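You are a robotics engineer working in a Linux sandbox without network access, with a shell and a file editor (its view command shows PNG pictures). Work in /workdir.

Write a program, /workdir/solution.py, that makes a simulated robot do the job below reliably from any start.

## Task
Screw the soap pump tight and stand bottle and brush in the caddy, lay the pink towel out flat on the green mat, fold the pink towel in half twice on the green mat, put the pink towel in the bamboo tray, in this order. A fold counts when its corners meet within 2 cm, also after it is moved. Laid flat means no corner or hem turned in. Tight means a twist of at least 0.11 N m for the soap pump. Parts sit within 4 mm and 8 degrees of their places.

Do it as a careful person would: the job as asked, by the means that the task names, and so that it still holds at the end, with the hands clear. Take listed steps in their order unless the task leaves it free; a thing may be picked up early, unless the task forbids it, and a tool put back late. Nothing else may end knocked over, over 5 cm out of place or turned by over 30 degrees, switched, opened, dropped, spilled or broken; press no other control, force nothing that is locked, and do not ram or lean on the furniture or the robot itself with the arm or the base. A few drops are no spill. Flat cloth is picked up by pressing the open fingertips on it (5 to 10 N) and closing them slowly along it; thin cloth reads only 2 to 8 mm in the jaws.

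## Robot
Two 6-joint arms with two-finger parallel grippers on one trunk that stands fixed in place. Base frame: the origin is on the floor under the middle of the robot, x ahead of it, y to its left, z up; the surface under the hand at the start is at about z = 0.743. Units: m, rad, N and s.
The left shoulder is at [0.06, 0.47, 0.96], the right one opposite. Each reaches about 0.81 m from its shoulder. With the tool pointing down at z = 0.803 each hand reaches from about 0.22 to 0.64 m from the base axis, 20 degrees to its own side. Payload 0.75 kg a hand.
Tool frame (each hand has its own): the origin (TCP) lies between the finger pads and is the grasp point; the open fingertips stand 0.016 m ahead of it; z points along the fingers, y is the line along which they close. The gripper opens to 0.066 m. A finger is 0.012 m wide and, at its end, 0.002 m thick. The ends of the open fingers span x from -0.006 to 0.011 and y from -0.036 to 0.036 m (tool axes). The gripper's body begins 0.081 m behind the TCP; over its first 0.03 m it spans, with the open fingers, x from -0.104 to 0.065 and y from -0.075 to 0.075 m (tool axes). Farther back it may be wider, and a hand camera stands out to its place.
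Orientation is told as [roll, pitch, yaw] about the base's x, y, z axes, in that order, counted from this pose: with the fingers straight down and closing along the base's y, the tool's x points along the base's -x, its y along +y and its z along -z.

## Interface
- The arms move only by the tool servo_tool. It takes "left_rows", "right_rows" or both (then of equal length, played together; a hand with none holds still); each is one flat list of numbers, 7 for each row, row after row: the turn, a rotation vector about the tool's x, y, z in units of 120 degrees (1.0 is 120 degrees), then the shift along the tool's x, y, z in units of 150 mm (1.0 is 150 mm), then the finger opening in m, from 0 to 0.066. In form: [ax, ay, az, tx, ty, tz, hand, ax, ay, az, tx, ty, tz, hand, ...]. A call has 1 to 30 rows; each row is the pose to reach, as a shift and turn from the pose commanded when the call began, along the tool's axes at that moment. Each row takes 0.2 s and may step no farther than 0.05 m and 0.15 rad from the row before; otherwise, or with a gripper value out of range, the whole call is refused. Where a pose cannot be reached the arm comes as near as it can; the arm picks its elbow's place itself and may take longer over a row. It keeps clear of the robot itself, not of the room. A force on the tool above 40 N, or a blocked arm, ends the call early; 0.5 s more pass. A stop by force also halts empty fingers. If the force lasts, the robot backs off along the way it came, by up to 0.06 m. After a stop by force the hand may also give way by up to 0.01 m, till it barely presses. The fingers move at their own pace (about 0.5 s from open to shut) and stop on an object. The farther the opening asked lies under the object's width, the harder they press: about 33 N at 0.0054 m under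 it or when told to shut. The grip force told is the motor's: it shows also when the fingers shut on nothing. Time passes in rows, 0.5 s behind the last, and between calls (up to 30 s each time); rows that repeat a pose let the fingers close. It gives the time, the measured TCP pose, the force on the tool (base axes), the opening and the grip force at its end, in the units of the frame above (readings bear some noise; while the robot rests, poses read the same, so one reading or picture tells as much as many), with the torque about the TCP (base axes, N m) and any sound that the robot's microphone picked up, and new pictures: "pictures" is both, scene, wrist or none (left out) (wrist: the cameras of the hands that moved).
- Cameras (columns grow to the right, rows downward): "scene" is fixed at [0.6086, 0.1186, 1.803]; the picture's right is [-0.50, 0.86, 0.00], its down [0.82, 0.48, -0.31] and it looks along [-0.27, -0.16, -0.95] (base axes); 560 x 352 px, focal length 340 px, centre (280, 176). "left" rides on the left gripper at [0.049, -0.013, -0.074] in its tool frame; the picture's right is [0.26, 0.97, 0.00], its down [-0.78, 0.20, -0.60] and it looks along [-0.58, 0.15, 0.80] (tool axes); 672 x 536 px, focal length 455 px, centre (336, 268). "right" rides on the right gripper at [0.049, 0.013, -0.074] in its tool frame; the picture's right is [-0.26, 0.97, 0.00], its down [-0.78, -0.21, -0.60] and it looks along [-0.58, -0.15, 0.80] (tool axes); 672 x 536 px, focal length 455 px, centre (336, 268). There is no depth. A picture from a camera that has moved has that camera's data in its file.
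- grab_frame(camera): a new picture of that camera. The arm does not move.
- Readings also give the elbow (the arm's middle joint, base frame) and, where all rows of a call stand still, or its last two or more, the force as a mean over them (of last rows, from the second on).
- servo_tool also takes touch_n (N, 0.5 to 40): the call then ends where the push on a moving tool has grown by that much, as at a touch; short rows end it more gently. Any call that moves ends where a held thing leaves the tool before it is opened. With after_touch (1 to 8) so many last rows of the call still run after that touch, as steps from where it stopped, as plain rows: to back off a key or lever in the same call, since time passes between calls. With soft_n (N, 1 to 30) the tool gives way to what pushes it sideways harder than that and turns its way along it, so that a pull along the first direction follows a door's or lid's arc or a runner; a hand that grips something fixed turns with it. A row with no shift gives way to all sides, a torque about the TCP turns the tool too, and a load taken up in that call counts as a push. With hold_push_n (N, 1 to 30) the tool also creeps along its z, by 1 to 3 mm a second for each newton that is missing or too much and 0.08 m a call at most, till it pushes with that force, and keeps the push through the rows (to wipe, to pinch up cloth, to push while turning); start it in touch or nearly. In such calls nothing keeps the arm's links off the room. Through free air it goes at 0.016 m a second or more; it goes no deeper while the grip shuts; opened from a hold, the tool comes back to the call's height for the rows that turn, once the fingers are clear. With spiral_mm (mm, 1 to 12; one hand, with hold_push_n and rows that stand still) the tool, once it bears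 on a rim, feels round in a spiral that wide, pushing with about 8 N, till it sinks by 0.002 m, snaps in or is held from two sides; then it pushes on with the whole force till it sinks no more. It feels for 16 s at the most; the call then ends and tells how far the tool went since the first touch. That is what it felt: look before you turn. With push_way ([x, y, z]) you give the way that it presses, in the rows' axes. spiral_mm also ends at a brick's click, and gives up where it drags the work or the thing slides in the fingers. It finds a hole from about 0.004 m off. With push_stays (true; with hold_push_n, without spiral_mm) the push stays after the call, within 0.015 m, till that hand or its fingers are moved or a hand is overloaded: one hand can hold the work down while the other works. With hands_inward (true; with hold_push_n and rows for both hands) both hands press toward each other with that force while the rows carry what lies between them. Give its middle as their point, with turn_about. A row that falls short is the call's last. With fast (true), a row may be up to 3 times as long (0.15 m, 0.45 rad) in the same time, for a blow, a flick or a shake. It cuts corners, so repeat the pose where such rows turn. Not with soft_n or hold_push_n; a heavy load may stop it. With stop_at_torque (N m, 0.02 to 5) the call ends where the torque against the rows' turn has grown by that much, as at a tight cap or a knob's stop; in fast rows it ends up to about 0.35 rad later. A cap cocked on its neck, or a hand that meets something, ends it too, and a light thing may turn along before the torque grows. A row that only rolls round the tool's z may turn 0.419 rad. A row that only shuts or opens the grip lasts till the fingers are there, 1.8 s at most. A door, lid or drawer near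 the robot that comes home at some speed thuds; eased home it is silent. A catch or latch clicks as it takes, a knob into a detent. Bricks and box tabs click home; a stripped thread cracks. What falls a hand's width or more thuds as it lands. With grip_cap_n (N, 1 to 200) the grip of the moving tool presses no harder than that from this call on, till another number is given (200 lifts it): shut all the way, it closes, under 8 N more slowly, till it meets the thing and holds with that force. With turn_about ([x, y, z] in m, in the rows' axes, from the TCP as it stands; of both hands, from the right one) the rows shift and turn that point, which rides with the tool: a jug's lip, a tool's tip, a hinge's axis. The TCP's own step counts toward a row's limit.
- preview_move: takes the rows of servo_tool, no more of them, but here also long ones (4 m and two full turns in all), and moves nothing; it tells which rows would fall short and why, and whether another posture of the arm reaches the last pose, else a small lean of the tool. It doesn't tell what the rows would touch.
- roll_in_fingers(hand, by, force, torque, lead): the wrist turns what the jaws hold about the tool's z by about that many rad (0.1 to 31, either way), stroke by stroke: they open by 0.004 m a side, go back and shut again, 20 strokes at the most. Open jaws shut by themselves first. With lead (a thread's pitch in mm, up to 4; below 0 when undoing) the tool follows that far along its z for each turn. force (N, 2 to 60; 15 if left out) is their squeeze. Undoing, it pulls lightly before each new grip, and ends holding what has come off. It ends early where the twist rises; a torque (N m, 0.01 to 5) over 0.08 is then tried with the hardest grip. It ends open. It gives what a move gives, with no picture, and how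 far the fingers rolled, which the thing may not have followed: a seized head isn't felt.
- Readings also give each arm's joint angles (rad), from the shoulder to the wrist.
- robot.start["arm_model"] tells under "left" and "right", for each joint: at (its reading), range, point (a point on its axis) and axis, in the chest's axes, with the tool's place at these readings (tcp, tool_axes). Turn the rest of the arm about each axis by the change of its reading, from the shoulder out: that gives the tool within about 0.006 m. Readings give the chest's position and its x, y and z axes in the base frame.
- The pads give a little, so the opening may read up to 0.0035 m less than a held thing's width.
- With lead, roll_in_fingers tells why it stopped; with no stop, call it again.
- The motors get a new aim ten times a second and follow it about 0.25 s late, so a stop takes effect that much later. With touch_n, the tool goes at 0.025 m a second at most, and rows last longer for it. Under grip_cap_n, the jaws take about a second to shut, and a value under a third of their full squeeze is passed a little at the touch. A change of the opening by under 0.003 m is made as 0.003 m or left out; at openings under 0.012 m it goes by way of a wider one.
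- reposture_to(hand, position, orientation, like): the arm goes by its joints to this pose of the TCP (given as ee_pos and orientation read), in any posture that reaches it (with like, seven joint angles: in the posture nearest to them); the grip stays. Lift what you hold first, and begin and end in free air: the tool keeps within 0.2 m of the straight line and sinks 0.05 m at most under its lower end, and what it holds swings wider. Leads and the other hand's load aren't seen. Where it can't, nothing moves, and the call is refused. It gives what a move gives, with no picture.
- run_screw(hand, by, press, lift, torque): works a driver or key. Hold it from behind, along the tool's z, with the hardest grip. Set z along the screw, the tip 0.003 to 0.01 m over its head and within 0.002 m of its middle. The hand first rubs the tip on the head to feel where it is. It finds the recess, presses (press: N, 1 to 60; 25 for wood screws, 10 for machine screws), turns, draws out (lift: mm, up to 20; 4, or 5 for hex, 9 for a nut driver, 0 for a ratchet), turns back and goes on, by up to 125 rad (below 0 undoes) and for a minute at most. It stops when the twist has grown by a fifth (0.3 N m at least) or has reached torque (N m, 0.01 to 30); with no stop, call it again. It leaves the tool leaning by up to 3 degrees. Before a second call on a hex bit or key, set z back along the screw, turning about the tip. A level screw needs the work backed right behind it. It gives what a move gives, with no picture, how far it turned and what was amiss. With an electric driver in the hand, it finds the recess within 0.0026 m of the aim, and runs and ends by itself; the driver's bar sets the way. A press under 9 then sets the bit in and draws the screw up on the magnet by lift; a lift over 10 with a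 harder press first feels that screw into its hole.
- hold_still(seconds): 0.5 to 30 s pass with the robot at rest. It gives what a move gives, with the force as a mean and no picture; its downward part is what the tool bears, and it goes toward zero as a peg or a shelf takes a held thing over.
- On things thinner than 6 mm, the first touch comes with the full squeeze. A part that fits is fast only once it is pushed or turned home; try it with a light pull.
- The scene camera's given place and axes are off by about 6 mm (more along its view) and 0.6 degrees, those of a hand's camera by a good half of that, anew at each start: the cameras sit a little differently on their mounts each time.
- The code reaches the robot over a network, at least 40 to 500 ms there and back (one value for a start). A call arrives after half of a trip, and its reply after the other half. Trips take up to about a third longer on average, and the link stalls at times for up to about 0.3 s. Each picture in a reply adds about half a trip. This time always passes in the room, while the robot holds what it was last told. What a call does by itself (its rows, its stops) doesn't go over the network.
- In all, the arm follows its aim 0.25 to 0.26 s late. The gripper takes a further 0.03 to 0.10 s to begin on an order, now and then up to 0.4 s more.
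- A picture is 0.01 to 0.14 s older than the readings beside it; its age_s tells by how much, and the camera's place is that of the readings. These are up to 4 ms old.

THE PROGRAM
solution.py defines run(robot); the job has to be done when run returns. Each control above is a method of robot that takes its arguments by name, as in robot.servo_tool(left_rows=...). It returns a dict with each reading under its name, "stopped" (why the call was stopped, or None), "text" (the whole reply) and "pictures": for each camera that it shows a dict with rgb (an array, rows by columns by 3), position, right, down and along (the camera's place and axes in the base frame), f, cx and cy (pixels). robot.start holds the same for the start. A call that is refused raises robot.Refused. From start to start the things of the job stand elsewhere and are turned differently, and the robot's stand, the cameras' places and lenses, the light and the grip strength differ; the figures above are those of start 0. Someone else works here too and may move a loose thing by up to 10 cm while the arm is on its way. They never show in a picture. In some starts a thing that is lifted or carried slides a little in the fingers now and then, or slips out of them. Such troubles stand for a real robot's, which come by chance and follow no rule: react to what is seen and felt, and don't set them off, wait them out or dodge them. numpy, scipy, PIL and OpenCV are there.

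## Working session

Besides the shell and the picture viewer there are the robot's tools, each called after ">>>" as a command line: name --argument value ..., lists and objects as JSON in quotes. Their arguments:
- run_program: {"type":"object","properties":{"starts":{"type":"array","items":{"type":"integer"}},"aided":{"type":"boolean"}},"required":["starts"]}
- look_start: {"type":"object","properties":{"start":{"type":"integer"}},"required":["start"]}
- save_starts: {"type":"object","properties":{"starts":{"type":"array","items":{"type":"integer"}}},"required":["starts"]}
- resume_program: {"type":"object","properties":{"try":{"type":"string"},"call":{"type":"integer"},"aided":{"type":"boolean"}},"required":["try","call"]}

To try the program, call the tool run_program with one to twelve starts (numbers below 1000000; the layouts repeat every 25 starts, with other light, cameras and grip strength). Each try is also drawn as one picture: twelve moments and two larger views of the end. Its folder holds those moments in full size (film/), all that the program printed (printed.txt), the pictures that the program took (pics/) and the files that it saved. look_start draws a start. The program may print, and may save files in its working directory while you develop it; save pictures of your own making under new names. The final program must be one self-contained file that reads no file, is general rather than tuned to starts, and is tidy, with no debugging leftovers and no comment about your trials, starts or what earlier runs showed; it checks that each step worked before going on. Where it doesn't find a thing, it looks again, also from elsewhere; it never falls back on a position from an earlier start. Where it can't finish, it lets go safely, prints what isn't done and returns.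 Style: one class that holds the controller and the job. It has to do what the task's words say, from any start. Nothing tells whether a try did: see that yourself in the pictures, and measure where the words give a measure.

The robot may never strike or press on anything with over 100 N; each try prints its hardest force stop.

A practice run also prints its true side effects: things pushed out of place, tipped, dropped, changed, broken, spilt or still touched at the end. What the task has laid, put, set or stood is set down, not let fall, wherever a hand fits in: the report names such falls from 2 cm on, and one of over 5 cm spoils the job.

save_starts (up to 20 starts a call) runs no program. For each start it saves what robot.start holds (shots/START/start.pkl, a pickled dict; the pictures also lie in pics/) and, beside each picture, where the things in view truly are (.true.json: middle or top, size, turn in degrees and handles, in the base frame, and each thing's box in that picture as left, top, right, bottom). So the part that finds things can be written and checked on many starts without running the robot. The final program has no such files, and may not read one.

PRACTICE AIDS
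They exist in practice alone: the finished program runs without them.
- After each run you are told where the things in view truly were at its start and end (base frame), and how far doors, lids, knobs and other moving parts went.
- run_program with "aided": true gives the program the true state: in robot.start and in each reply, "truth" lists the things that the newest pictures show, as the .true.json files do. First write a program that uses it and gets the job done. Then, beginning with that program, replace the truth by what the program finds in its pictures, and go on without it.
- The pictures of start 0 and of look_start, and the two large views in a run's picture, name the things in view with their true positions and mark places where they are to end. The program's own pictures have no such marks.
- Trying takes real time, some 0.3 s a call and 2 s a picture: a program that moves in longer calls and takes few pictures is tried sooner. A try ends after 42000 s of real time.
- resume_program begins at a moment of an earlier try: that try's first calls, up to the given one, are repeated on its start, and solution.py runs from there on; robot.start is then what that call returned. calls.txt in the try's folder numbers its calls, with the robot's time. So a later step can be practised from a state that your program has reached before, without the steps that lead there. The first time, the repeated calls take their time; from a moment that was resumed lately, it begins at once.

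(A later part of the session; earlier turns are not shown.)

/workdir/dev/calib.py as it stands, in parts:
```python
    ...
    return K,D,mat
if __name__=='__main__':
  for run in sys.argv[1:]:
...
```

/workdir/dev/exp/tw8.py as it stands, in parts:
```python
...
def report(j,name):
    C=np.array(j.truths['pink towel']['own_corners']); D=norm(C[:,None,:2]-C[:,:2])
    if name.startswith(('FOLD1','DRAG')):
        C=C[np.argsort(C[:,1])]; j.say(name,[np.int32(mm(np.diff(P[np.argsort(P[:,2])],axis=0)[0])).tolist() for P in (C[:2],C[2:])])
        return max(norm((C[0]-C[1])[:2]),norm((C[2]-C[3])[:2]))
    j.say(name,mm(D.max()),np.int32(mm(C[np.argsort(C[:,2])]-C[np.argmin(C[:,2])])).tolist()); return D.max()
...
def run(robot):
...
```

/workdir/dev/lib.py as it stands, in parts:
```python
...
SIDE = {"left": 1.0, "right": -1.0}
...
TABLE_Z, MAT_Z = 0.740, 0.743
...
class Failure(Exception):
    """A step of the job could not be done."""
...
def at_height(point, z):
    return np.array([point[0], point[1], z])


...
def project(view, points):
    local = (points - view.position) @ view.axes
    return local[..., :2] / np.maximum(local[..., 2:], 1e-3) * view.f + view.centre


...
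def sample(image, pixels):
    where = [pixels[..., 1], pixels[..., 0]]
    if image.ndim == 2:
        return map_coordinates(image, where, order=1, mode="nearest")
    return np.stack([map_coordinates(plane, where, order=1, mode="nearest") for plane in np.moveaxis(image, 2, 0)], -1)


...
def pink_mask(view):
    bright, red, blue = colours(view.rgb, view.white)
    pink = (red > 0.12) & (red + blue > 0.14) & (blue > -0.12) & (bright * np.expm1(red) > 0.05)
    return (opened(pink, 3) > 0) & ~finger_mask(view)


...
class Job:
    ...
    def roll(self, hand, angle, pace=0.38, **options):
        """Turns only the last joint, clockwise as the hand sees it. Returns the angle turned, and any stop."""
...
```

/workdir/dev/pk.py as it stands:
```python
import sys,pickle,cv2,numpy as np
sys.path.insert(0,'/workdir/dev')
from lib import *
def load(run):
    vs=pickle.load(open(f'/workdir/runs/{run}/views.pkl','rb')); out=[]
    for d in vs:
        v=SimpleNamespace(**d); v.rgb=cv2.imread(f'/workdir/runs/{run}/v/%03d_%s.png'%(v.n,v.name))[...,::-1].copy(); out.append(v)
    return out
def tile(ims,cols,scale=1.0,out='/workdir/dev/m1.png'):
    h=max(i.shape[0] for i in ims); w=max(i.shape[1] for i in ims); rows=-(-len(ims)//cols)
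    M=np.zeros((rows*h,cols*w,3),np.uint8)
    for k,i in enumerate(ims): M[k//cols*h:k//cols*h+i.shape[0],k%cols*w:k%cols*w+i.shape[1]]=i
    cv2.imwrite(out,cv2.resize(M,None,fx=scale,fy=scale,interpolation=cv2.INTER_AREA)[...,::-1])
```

```bash
cd /workdir/dev; python3 /tmp/f1.py 023; python3 /tmp/v.py 023 "FOLD1" 0 hand 4 1.0 330
```

```text
100 [4.0, 7.3 see [[-10,1],[-6,-1],[-1,4],[-3,-8]] size [285,295] [435,423]
    base lift [[9,1],[6,1]] placed [[9,1],[5,2]] end [[7,1],[4,2]]
    top-tip lift [[5,12,2],[6,-10,9]] placed [[4,12,3],[5,-10,10]] end [[-47,16,2],[-44,-10,-11]]  top-base [[-20,-14,13],[-9,-1,1]]
101 [6.5, 4.0 see [[-7,0],[-4,2],[-3,6],[3,0]] size [295,293] [438,424]
    base lift [[6,0],[9,0]] placed [[6,0],[9,0]] end [[5,0],[9,0]]
    top-tip lift [[4,9,2],[2,-14,1]] placed [[4,9,3],[3,-13,2]] end [[-36,10,8],[-37,-15,4]]  top-base [[-4,-18,19],[-6,3,17]]
102 [4.0, 4.6 see [[-2,0],[3,-1],[1,6],[9,3]] size [291,295] [430,427]
    base lift [[6,2],[12,-4]] placed [[6,2],[12,-4]] end [[5,2],[7,-3]]
    top-tip lift [[-1,11,1],[-2,-7,20]] placed [[1,12,1],[-4,-6,20]] end [[-43,14,4],[-51,-10,-14]]  top-base [[-6,-15,16],[-11,4,-1]]
103 [4.9, 3.8 see [[-6,4],[-3,-1],[4,3],[4,3]] size [292,295] [431,439]
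    base lift [[8,2],[8,-3]] placed [[7,2],[8,-3]] end [[6,2],[7,-3]]
    top-tip lift [[4,13,1],[2,-16,2]] placed [[4,14,3],[2,-16,3]] end [[-34,12,6],[-60,-12,-2]]  top-base [[-2,-11,15],[-24,2,13]]
104 [3.8, 2.9 see [[2,0],[-4,-8],[6,-9],[4,-7]] size [296,292] [422,438]
    base lift [[8,4],[7,-4]] placed [[8,4],[6,-3]] end [[8,4],[4,-3]]
    top-tip lift [[0,25,3],[7,11,30]] placed [[0,23,3],[5,10,30]] end [[-38,21,2],[-34,-4,-2]]  top-base [[-1,-5,16],[2,0,12]]
105 [7.6, 4.2 see [[-13,0],[-7,2],[-6,3],[14,2]] size [288,256] [438,429]
    base lift [[7,0],[1,0]] placed [[7,0],[0,0]] end [[6,0],[0,0]]
    top-tip lift [[10,13,-1],[6,-21,0]] placed [[10,15,2],[7,-20,1]] end [[-36,6,8],[-69,-8,-8]]  top-base [[-12,-19,19],[-32,10,5]]
106 [4.2, 3.7 see [[6,4],[3,-3],[9,-4],[6,0]] size [293,297] [419,439]
    base lift [[10,6],[8,-4]] placed [[10,6],[8,-4]] end [[9,6],[7,-4]]
    top-tip lift [[-3,14,-2],[1,-14,2]] placed [[-3,14,-1],[1,-16,3]] end [[-43,13,2],[-34,-14,2]]  top-base [[0,-12,19],[8,-5,16]]
108 [4.0, 6.5 see [[-6,0],[-3,1],[-1,6],[3,0]] size [296,293] [437,429]
    base lift [[8,-1],[8,1]] placed [[8,-1],[8,1]] end [[8,0],[8,1]]
    top-tip lift [[6,11,3],[3,-15,1]] placed [[5,12,5],[4,-14,1]] end [[-44,8,6],[-36,-13,4]]  top-base [[-13,-18,20],[-2,1,19]]
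109 [4.6, 4.2 see [[-7,-2],[-3,-3],[20,1],[1,0]] size [245,297] [438,431]
    base lift [[5,1],[8,1]] placed [[5,1],[8,1]] end [[3,1],[7,1]]
    top-tip lift [[5,18,-2],[2,-13,0]] placed [[7,19,-1],[2,-11,1]] end [[-65,17,-12],[-42,-11,3]]  top-base [[-32,-16,1],[-8,-2,16]]
110 [8.6, 6.1 see [[-8,2],[-6,3],[-4,7],[-3,1]] size [281,296] [436,428]
    base lift [[-1,0],[10,0]] placed [[-1,0],[10,0]] end [[-2,0],[11,-1]]
    top-tip lift [[8,14,-5],[6,-16,2]] placed [[9,14,-5],[7,-18,2]] end [[-40,16,6],[-37,-16,-1]]  top-base [[-3,-14,18],[-10,-2,13]]
111 [3.8, 5.1 see [[-3,4],[-4,-8],[0,1],[5,-1]] size [297,285] [420,422]
    base lift [[12,7],[6,-3]] placed [[12,7],[6,-3]] end [[12,7],[5,-4]]
    top-tip lift [[3,14,0],[4,-15,11]] placed [[4,14,1],[4,-15,12]] end [[-42,11,-1],[-42,-4,-9]]  top-base [[-14,-22,10],[-9,5,4]]
11
```

View /workdir/dev/m1.png

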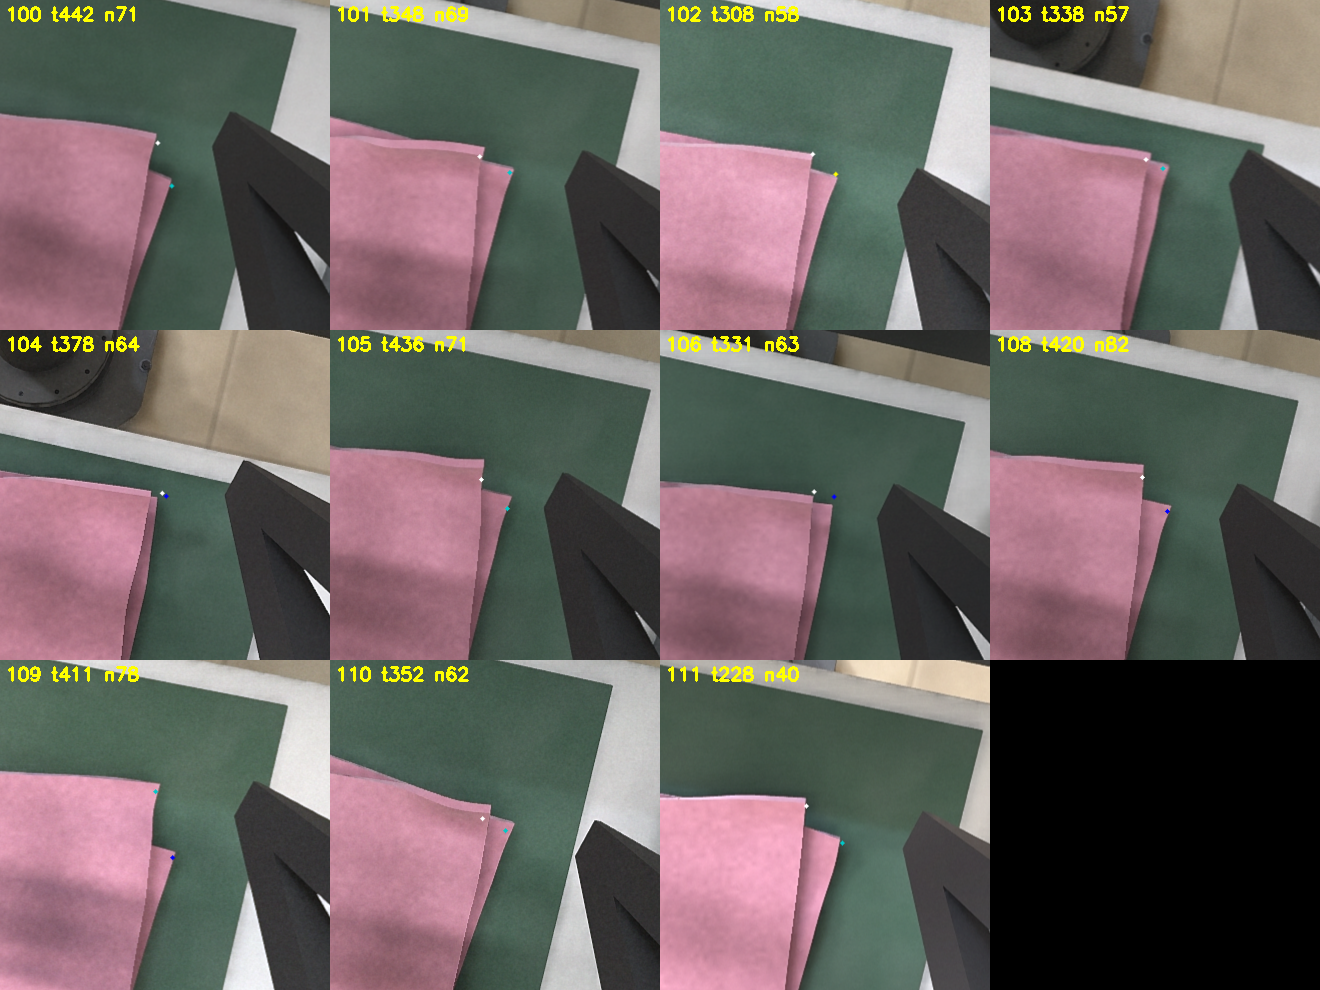

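```bash
cd /workdir/runs; grep -h -B2 -A2 -i "force on" 023_start*/log.txt | grep -v TOWEL | cut -c1-330 | head -70
```

```text
[287.9] press [-1.2 -1.3] rise [-5.7 -5.7] [[-0.4, 0.8, 4.5], [0.1, -2.5, 4.4]] F [5, 6]
[289.4] left 12 at [542.4 190.5 767.3] err [26.2 -1.4  9.8] F [-13.9, 6.8, 2.3] w 27.0 stopped in row 5 (right hand): the force on the tool passed its limit at 40 N (the readings are from after the stop); the commanded pose is now the measured one
[289.4] right 12 at [ 545.6 -202.5  767.1] err [24.6 -0.1  9.6] F [-16.8, -8.4, 2.7] w 25.6 stopped in row 5 (right hand): the force on the tool passed its limit at 40 N (the readings are from after the stop); the commanded pose is now the measured one
[298.5] width [5.0, 4.0] [[-0.5, -3.8, 2.2], [-7.4, -1.8, -4.0]]
--
[402.6] corner [247.8 196.4 743. ]
[407.2] press [1.3] rise [-1.9] [[-0.9, 1.3, 3.2]] F [18]
[408.8] left 12 at [307.  182.9 763.6] err [-0.2 27.6 -3.8] F [3.1, -3.9, 3.3] w 25.6 stopped in row 5 (left hand): the force on the tool passed its limit at 53 N (the readings are from after the stop); the commanded pose is now the measured one
[412.9] width [4.3] [[-0.4, 0.0, 9.9]]
--
[365.7] corner [271.4 215.7 743. ]
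[370.9] press [1.2] rise [-1.9] [[1.0, 5.6, 3.1]] F [18]
[372.3] left 12 at [328.2 201.3 765.6] err [ 1.3 28.6 -2.6] F [-0.2, -1.8, -0.4] w 32.2 stopped in row 4 (left hand): the force on the tool passed its limit at 53 N (the readings are from after the stop); the commanded pose is now the measured one
[376.7] width [4.0] [[-4.7, -3.3, 9.0]]
--
[110.3] press [-0.  -1.6] rise [-2.6 -2.5] [[-0.1, 0.3, 2.6], [1.5, 0.2, 0.9]] F [19, 2]
[111.3] press [ 0.  -0.4] rise [-2.6 -4.1] [[-0.0, 0.2, 2.6], [1.6, 0.1, 2.1]] F [16, 8]
[113.4] left 12 at [293.5 159.7 761.7] err [-11.9  -5.3  -0.1] F [2.9, -3.2, 4.0] w 14.3 stopped in row 7 (right hand): the force on the tool passed its limit at 40 N (the readings are from after the stop); the commanded pose is now the measured one
[113.4] right 12 at [ 264.5 -197.3  760. ] err [-28.9   2.    0.1] F [-4.4, 0.7, 10.0] w 43.1 stopped in row 7 (right hand): the force on the tool passed its limit at 40 N (the readings are from after the stop); the commanded pose is now the measured one
[120.2] width [4.4, 3.0] [[2.3, -4.0, 10.0], [2.8, 4.5, 7.0]]
--
[255.0] option lab (0.054, 0.045, 0.009)
[261.4] press [ 0.9 -0.7] rise [-3.2 -3. ] [[1.3, -0.6, 4.1], [0.0, -0.5, 2.4]] F [4, 4]
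[263.3] left 12 at [538.1 184.3 771. ] err [19.4 -3.8  8.9] F [-14.8, 9.7, 0.7] w 21.5 stopped in row 6 (right hand): the force on the tool passed its limit at 40 N (the readings are from after the stop); the commanded pose is now the measured one
[263.3] right 12 at [ 540.8 -204.6  764.6] err [26.6 -0.7  3.9] F [-10.1, -5.3, 2.9] w 19.2 stopped in row 6 (right hand): the force on the tool passed its limit at 40 N (the readings are from after the stop); the commanded pose is now the measured one
[273.4] width [2.5, 3.2] [[-0.3, -1.5, 0.8], [-2.3, -1.7, -3.2]]
--
[505.9] corner [244.5 180.4 743. ]
[511.5] press [2.1] rise [-2.] [[0.8, 3.2, 4.1]] F [23]
[512.6] left 12 at [305.3 173.6 767. ] err [-0.5 31.3 -1.2] F [0.0, -0.6, 1.1] w 46.5 stopped in row 2 (left hand): the force on the tool passed its limit at 51 N (the readings are from after the stop); the commanded pose is now the measured one
[521.7] width [5.8] [[0.4, -0.6, 12.1]]
--
[419.2] option lab (0.054, 0.045, 0.009)
[425.1] press [ 1.  -0.6] rise [-3.  -3.3] [[3.1, -1.5, 3.9], [-5.7, -2.2, 2.8]] F [0, 12]
[426.9] left 12 at [538.5 226.3 769. ] err [18.6 -2.2  6.6] F [-12.4, 6.2, 1.5] w 19.8 stopped in row 6 (right hand): the force on the tool passed its limit at 40 N (the readings are from after the stop); the commanded pose is now the measured one
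[426.9] right 12 at [ 546.  -167.8  767.1] err [26.1 -1.1  6. ] F [-17.5, -9.2, 1.0] w 19.0 stopped in row 6 (right hand): the force on the tool passed its limit at 40 N (the readings are from after the stop); the commanded pose is now the measured one
[431.7] width [2.6, 5.7] [[-2.4, -0.6, 0.0], [0.5, 0.2, 1.3]]
--
[478.5] press [-2.   3.8] rise [-5.3 -5.6] [[-0.2, -1.4, 3.3], [-1.7, -0.9, 9.4]] F [9, 13]
[479.4] press [-0.2 -0. ] rise [-7.4 -1.9] [[0.0, -1.3, 5.1], [-1.3, -0.8, 5.6]] F [10, 9]
[481.0] left 12 at [540.9 218.9 764.2] err [28.1 -1.9  7.4] F [-11.7, 5.3, 1.4] w 25.0 stopped in row 5 (left hand): the force on the tool passed its limit at 40 N (the readings are from after the stop); the commanded pose is now the measured one
[481.0] right 12 at [ 523.6 -174.   767.2] err [19.9 -0.5  4.7] F [-14.5, -8.1, 1.0] w 27.0 stopped in row 5 (left hand): the force on the tool passed its limit at 40 N (the readings are from after the stop); the commanded pose is now the measured one
[490.5] width [5.2, 3.9] [[1.0, -1.3, -0.1], [1.3, 2.4, 3.0]]
--
[327.3] press [-1.2 -0.7] rise [-3.2 -2.9] [[1.2, 1.1, 2.0], [2.8, 0.5, 2.3]] F [3, 2]
[328.2] press [-1.  -0.7] rise [-4.3 -3.6] [[2.1, 0.4, 2.1], [2.5, 0.2, 2.3]] F [8, 1]
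[329.7] left 12 at [544.4 179.2 769.9] err [31.6 -1.5 10.9] F [-16.2, 8.8, 1.5] w 31.3 stopped in row 4 (right hand): the force on the tool passed its limit at 40 N (the readings are from after the stop); the commanded pose is now the measured one
[329.7] right 12 at [ 540.1 -214.5  763.7] err [29.1  0.8  3.6] F [-12.4, -4.8, 1.6] w 30.2 stopped in row 4 (right hand): the force on the tool passed its limit at 40 N (the readings are from after the stop); the commanded pose is now the measured one
[335.6] width [3.6, 3.8] [[-2.1, 0.5, -1.5], [-3.7, -0.1, -1.7]]
--
[254.3] option lab (0.054, 0.045, 0.009)
[259.7] press [ 1.  -1.2] rise [-5.9 -5.4] [[1.6, 0.2, 6.9], [1.1, -0.9, 4.2]] F [-5, 5]
[261.2] left 12 at [538.4 175.7 764.6] err [20.4 -0.6  5. ] F [-11.7, 7.2, 0.8] w 26.2 stopped in row 5 (right hand): the force on the tool passed its limit at 40 N (the readings are from after the stop); the commanded pose is now the measured one
[261.2] right 12 at [ 543.6 -215.5  763.1] err [28.5 -1.4  5.3] F [-13.3, -6.0, 2.0] w 22.0 stopped in row 5 (right hand): the force on the tool passed its limit at 40 N (the readings are from after the stop); the commanded pose is now the measured one
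[266.1] width [4.2, 3.8] [[-7.0, 3.1, -4.2], [-6.3, -1.8, -2.5]]
--
[297.8] option lab (0.054, 0.045, 0.013)
[303.4] press [-1.9  0.8] rise [-5.8 -5.2] [[-1.5, -1.7, 3.9], [6.6, 2.9, 6.0]] F [9, 3]
[304.9] left 12 at [543.  175.9 766.5] err [25.8 -4.2  9.8] F [-9.2, 5.5, 1.5] w 25.1 stopped in row 5 (left hand): the force on the tool passed its limit at 40 N (the readings are from after the stop); the commanded pose is now the measured one
[304.9] right 12 at [ 523.9 -211.7  766.2] err [20.2  3.3  6.2] F [-14.6, -7.0, 1.0] w 22.4 stopped in row 5 (left hand): the force on the tool passed its limit at 40 N (the readings are from after the stop); the commanded pose is now the measured one
[314.0] width [5.7, 4.2] [[-3.6, 1.7, -2.0], [-2.8, -1.1, -2.6]]
--
[208.2] press [-0.2 -1.9] rise [-5.4 -3.5] [[2.1, -0.3, 2.9], [3.3, 0.1, 1.0]] F [-3, 4]
[209.1] press [0.5 0.5] rise [-5.5 -5.4] [[1.7, -0.1, 3.6], [2.8, -0.1, 3.4]] F [0, 2]
[210.5] left 12 at [538.7 179.7 762.4] err [31.   0.1  3. ] F [-5.1, 1.6, 0.7] w 32.8 stopped in row 4 (right hand): the force on the tool passed its limit at 40 N (the readings are from after the stop); the commanded pose is now the measured one
[210.5] right 12 at [ 538.  -212.9  765.2] err [32.9  0.3  5.7] F [-13.9, -6.3, 2.1] w 46.1 stopped in row 4 (right hand): the force on the tool passed its limit at 40 N (the readings are from after the stop); the commanded pose is now the measured one
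[220.0] width [3.6, 4.7] [[-0.3, 0.1, 0.3], [-2.1, 0.6, -1.3]]
```

```bash
cd /workdir/dev; cat > /tmp/e1.py <<'E'
import sys,re,glob; sys.path.insert(0,"/workdir/dev")
from pk import *
def cases(runid,pats):
    for r in sorted(glob.glob('/workdir/runs/%s_*'%runid)):
        txt=open(r+'/log.txt').read(); vs=[SimpleNamespace(**d) for d in pickle.load(open(r+'/views.pkl','rb')) if d['name']!='scene']
        for pat,offs in pats:
            for m in re.finditer(r'\[ *([\d.]+)\] '+pat,txt):
                i=[i for i,v in enumerate(vs) if v.t>float(m[1])+.06]
                for o in offs:
                    if not i or i[0]+o>=len(vs): continue
                    v=vs[i[0]+o]; v.rgb=cv2.imread(r+'/v/%03d_%s.png'%(v.n,v.name))[...,::-1].copy()
                    T=[x for x in (v.truth or []) if x['name']=='pink towel']
                    if T: v.C=np.array(T[0]['own_corners']); v.run=r.split('/')[-1]; v.pat=pat; yield v
if __name__=='__main__':
    ims=[]
    for v in list(cases('023',[('FOLD1',(0,1)),('DRAGGED',(0,))]))[int(sys.argv[1]):][:12]:
        s=SIDE[v.name]; C=v.C[np.argsort(-s*v.C[:,1])[:2]]; c=at_height(C.mean(0),MAT_Z+.012)
        g=np.arange(-.06,.03,.0004); P=c+g[:,None,None]*[-1,0,0]+g[:,None]*[0,s,0]
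        im=sample(v.rgb.astype(np.float32),project(v,P)); L=np.log(im.sum(2)+10); L=cv2.GaussianBlur(L,(0,0),1.2)
        G=np.hypot(*np.gradient(L)); a=np.clip(im*200/v.white,0,255).astype(np.uint8)
        ims+= [a,np.repeat(np.clip(G*12000,0,255).astype(np.uint8)[...,None],3,2)]
    tile(ims,6,1.)
E
python3 /tmp/e1.py 0
```

```text
(no output)
```

View /workdir/dev/m1.png

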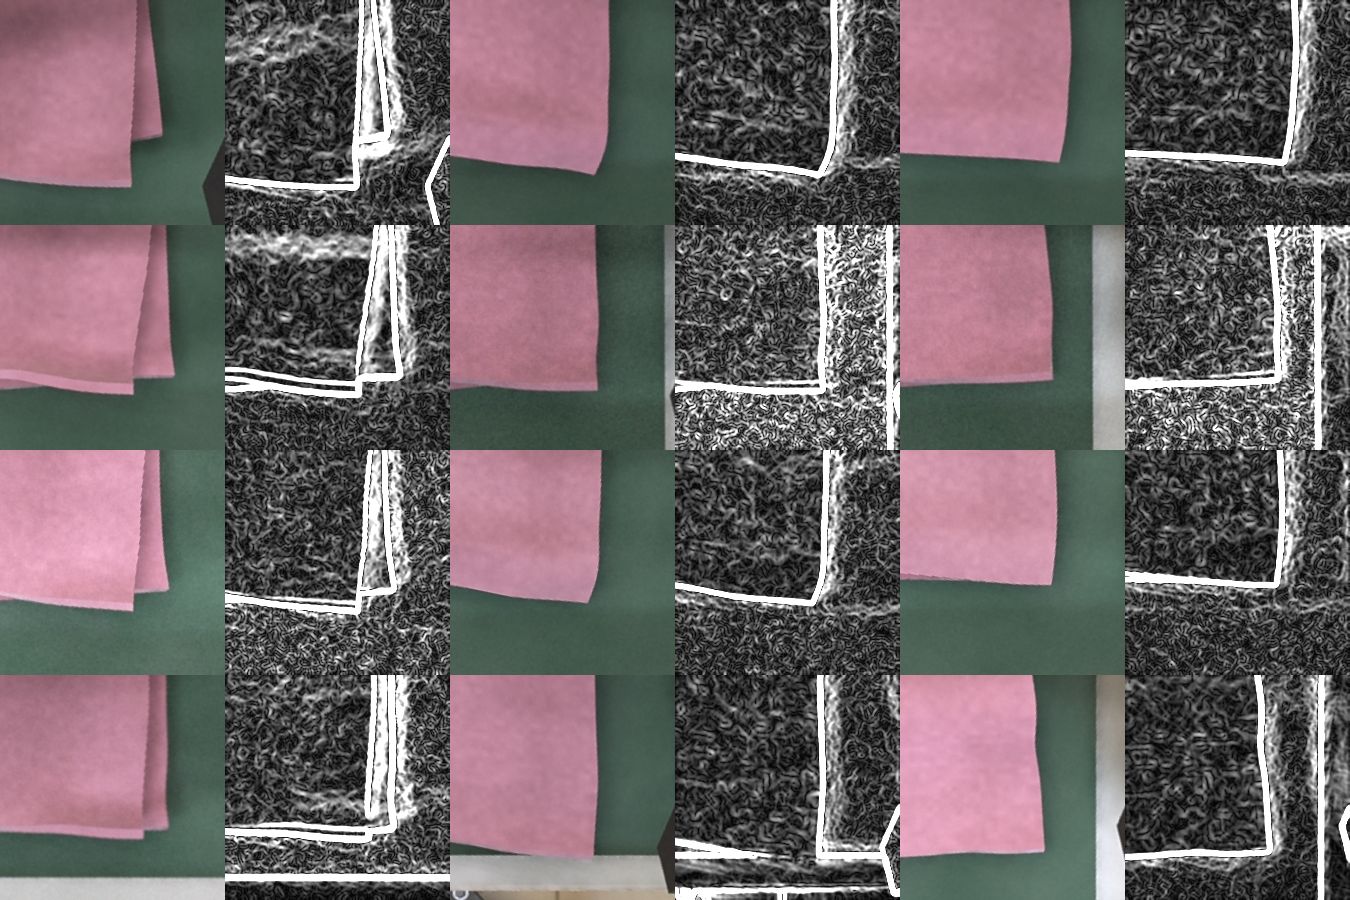

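```bash
cd /workdir/dev; cp -r src /tmp/src_023; cat > /tmp/new_c.py <<'E'
def stack_corner(view, guess, ways):
    """Near a guess, between hems that face two ways: the corner of the top layer, and that of all layers together."""
    steps = np.arange(-0.07, 0.06, 0.0005)
    pixels = project(view, guess + steps[:, None, None] * ways[0] + steps[:, None] * ways[1])
    shade = np.log(sample(view.rgb.sum(2, dtype=np.float32), pixels) + 10)
    cloth = sample(pink_mask(view).astype(np.float32), pixels) > 0.5
    if cloth[:30, :30].mean() < 0.7:
        raise Failure("the towel's corner is not in view")
    hems = []
    for shade, cloth in ((shade.T, cloth.T), (shade, cloth)):
        slope = gaussian_filter1d(gaussian_filter1d(shade, 3, axis=0), 1.5, axis=1, order=1)
        sharp = np.abs(slope) - np.minimum(np.abs(np.roll(slope, 5, 1)), np.abs(np.roll(slope, -5, 1)))
        last = np.argmax(~cloth & (steps > -0.055), 1)
        first = np.minimum(np.argmax((sharp > 0.008) & (steps > -0.055) | ~cloth, 1) + 3, last)
        hems.append(steps[[first, last]])
    corners = np.full((2, 2), -0.03)
    for _ in range(3):
        for k in (0, 1):
            along = steps - corners[0, 1 - k]
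            for layer, band in enumerate(((along > -0.024) & (along < -0.005), (along > -0.032) & (along < -0.01))):
                places, reach = hems[k][layer, band], along[band]
                half = len(places) // 2
                slant = np.clip(np.median((places[-half:] - places[:half]) / (reach[-half:] - reach[:half])), -0.25, 0.25)
                corners[layer, k] = max(np.median(places - slant * reach), -0.045)
    return guess + corners[0] @ ways, guess + corners.max(0) @ ways
E
cat > /tmp/e2.py <<'E'
exec(open('/tmp/e1.py').read().split("if __name__")[0]); exec(open('/tmp/new_c.py').read())
mm=lambda v:np.int32(np.round(np.asarray(v)*1000)).tolist()
ims=[]; rng=np.random.default_rng(0)
for v in list(cases('023',[('FOLD1',(0,1)),('DRAGGED',(0,))])):
    s=SIDE[v.name]; C=v.C[np.argsort(-s*v.C[:,1])[:2]]; C=C[np.argsort(-C[:,2])]; c=at_height(C.mean(0),MAT_Z+.012)+np.r_[rng.uniform(-.012,.012,2),0]
    ways=np.array([[-1,0,0],[0,s,0.]])
    try: top,outer=stack_corner(v,c,ways)
    except Failure as e: print(v.run,v.n,e); continue
    L=C@ways.T
    print(v.run,v.n,v.name[0],'top err',mm((top-C[0])@ways.T),'outer err',mm(outer@ways.T-L.max(0)),'| seen gap',mm((outer-top)@ways.T),'true',mm(L.max(0)-L[0]),'z',mm(C[:,2]-MAT_Z))
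    g=np.arange(-.06,.03,.0004); P=c+g[:,None,None]*ways[0]+g[:,None]*ways[1]
    a=np.clip(sample(v.rgb.astype(np.float32),project(v,P))*200/v.white,0,255).astype(np.uint8)
    for p,col in ((top,(255,255,0)),(outer,(0,0,255))): cv2.circle(a,tuple(np.int32((((p-c)@ways.T+.06)/.0004)[::-1])),3,col,1)
    cv2.putText(a,v.run[-3:]+' %d'%v.n,(3,14),0,.5,(0,0,0),1); ims.append(a)
tile(ims[:36],6,1.)
E
python3 /tmp/e2.py
```

```text
023_start100 71 l top err [-58, 2] outer err [6, -7] | seen gap [64, 5] true [0, 14] z [19, 6]
023_start100 72 r top err [-9, 3] outer err [5, 3] | seen gap [14, 0] true [0, 0] z [6, 5]
023_start100 87 r top err [-4, 1] outer err [4, 2] | seen gap [8, 1] true [0, 0] z [11, 4]
023_start101 69 l top err [-50, 8] outer err [7, -2] | seen gap [57, 7] true [0, 18] z [25, 6]
023_start101 70 r top err [-32, -27] outer err [0, -2] | seen gap [31, 28] true [0, 3] z [21, 4]
023_start101 85 r top err [-52, -12] outer err [3, -2] | seen gap [56, 10] true [1, 0] z [23, 4]
023_start102 58 l top err [-57, -33] outer err [-3, -4] | seen gap [54, 44] true [0, 15] z [22, 6]
023_start102 59 r top err [-45, -2] outer err [-4, -1] | seen gap [52, 1] true [11, 0] z [4, 3]
023_start102 74 r top err [-13, -2] outer err [-5, 0] | seen gap [8, 2] true [0, 0] z [8, 3]
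023_start103 57 l top err [-21, -3] outer err [4, 2] | seen gap [25, 16] true [0, 11] z [23, 8]
023_start103 58 r top err [1, -6] outer err [2, -3] | seen gap [1, 5] true [0, 2] z [16, 3]
023_start103 73 r top err [-52, -5] outer err [3, -4] | seen gap [54, 1] true [0, 0] z [14, 3]
023_start104 64 l top err [-48, -6] outer err [0, -2] | seen gap [49, 9] true [0, 5] z [19, 3]
023_start104 65 r top err [-35, -18] outer err [5, 8] | seen gap [42, 26] true [2, 0] z [15, 3]
023_start104 80 r top err [-34, -7] outer err [4, 8] | seen gap [44, 14] true [5, 0] z [12, 3]
023_start105 71 l top err [-53, -19] outer err [9, -3] | seen gap [62, 35] true [0, 19] z [24, 5]
023_start105 72 r top err [-47, -33] outer err [2, -6] | seen gap [49, 38] true [0, 10] z [8, 3]
023_start105 87 r top err [-31, -5] outer err [7, -4] | seen gap [37, 2] true [0, 1] z [13, 3]
023_start106 63 l top err [-45, -23] outer err [-3, 2] | seen gap [42, 37] true [0, 12] z [22, 3]
023_start106 64 r top err [-35, -8] outer err [-1, -1] | seen gap [42, 7] true [8, 0] z [19, 3]
023_start106 79 r top err [-42, -5] outer err [0, 1] | seen gap [51, 6] true [9, 0] z [17, 3]
023_start108 82 l top err [-54, -19] outer err [5, -2] | seen gap [59, 35] true [0, 18] z [23, 3]
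023_start108 83 r top err [-43, 2] outer err [5, 1] | seen gap [48, 0] true [0, 1] z [22, 3]
023_start108 98 r top err [-1, -1] outer err [4, 1] | seen gap [5, 2] true [0, 0] z [21, 3]
023_start109 78 l top err [-51, -26] outer err [3, -4] | seen gap [54, 38] true [0, 16] z [4, 3]
023_start109 79 r top err [-40, 4] outer err [4, 4] | seen gap [44, 0] true [0, 0] z [20, 4]
023_start109 94 r top err [-56, -38] outer err [3, 3] | seen gap [59, 41] true [0, 0] z [18, 3]
023_start110 62 l top err [-23, -14] outer err [8, -1] | seen gap [31, 28] true [0, 14] z [24, 6]
023_start110 63 r top err [-49, -37] outer err [6, 0] | seen gap [55, 37] true [0, 0] z [16, 3]
023_start110 78 r top err [-38, 1] outer err [7, 1] | seen gap [45, 0] true [0, 0] z [14, 3]
023_start111 40 l top err [-47, 5] outer err [5, -3] | seen gap [53, 14] true [0, 22] z [17, 7]
023_start111 41 r top err [-19, -3] outer err [5, 3] | seen gap [25, 10] true [0, 5] z [7, 3]
023_start111 56 r top err [-32, -43] outer err [3, 6] | seen gap [36, 49] true [1, 0] z [10, 3]
```

View /workdir/dev/m1.png

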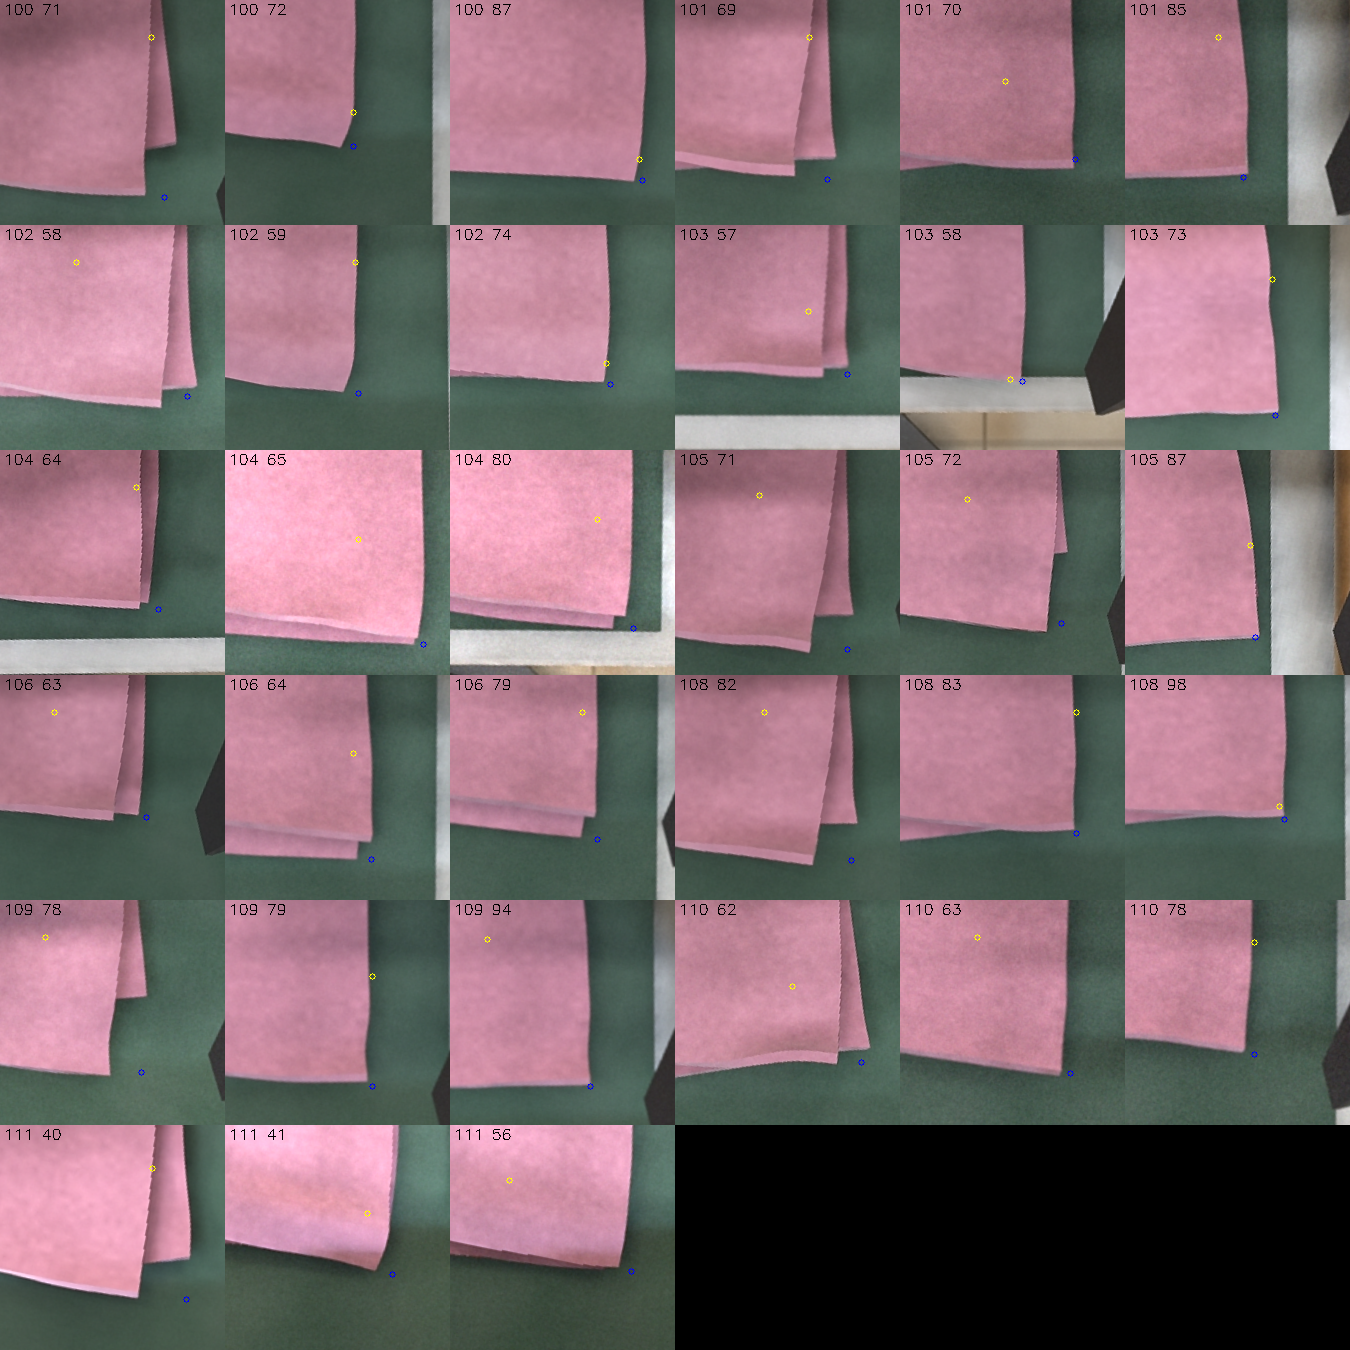

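```bash
cd /workdir/dev; cat > /tmp/new_c.py <<'E'
def hems_near(view, corner, outward, along):
    """How far out from a corner the top layer's hem and the outermost hem pass, as seen just before the corner."""
    steps, slants = np.arange(-0.04, 0.045, 0.0005), np.linspace(-0.3, 0.3, 13)
    reach = np.arange(-0.026, -0.005, 0.0007)
    out = steps[:, None] + slants[:, None, None] * (reach - reach.mean())
    pixels = project(view, corner + out[..., None] * outward + reach[:, None] * along)
    shade = np.log(sample(view.rgb.sum(2, dtype=np.float32), pixels) + 10)
    slope = np.abs(gaussian_filter1d(shade.mean(2), 1.3, axis=1, order=1))
    sharp = slope - np.minimum(np.roll(slope, 5, 1), np.roll(slope, -5, 1))
    cloth = sample(pink_mask(view).astype(np.float32), pixels).mean(2)
    if cloth[:, :10].mean() < 0.8:
        raise Failure("the towel's corner is not in view")
    last = np.argmax(cloth.mean(0) < 0.5)
    first = np.argmax((sharp.max(0) > TH) | (steps >= steps[last]))
    hems = []
    for index in (first, last - 3):
        k, i = np.unravel_index(np.argmax(sharp[:, index:index + 7]), (len(slants), 7))
        hems.append(steps[index + i] - 0.6 * slants[k] * reach.mean())
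    DBG.append((sharp.max(0)[:max(first-6,1)].max(),sharp[:,first:first+7].max()))
    return np.array(hems)

TH=0.013; DBG=[]
def stack_corner(view, guess, ways):
    """Near a guess, between hems that face two ways: the corner of the top layer, and that of all layers together."""
    top, outer = guess - 0.02 * ways.sum(0), np.zeros(2)
    for k in (1, 0, 1, 0):
        hems = hems_near(view, top, ways[k], ways[1 - k])
        top, outer[k] = top + hems[0] * ways[k], max(hems[1] - hems[0], 0)
    return top, top + outer @ ways
E
sed -i "s/'z',mm(C\[:,2\]-MAT_Z))/'z',mm(C[:,2]-MAT_Z),np.round(DBG[-2:],3).tolist())/" /tmp/e2.py; python3 /tmp/e2.py
```

```text
023_start100 71 l top err [4, -1] outer err [5, -15] | seen gap [1, 0] true [0, 14] z [19, 6] [[0.004000000189989805, 0.1899999976158142], [0.010999999940395355, 0.10999999940395355]]
023_start100 72 r top err [1, -1] outer err [4, 2] | seen gap [4, 2] true [0, 0] z [6, 5] [[0.004000000189989805, 0.08299999684095383], [0.007000000216066837, 0.10499999672174454]]
023_start100 87 r top err [2, -2] outer err [4, 1] | seen gap [2, 3] true [0, 0] z [11, 4] [[0.004000000189989805, 0.07500000298023224], [0.007000000216066837, 0.11699999868869781]]Traceback (most recent call last):
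  File "/tmp/e2.py", line 7, in <module>
    try: top,outer=stack_corner(v,c,ways)
                   ~~~~~~~~~~~~^^^^^^^^^^
  File "<string>", line 27, in stack_corner
  File "<string>", line 17, in hems_near
    return _wrapfunc(a, 'argmax', axis=axis, out=out, **kwds)
    return bound(*args, **kwds)
ValueError: attempt to get argmax of an empty sequence
```

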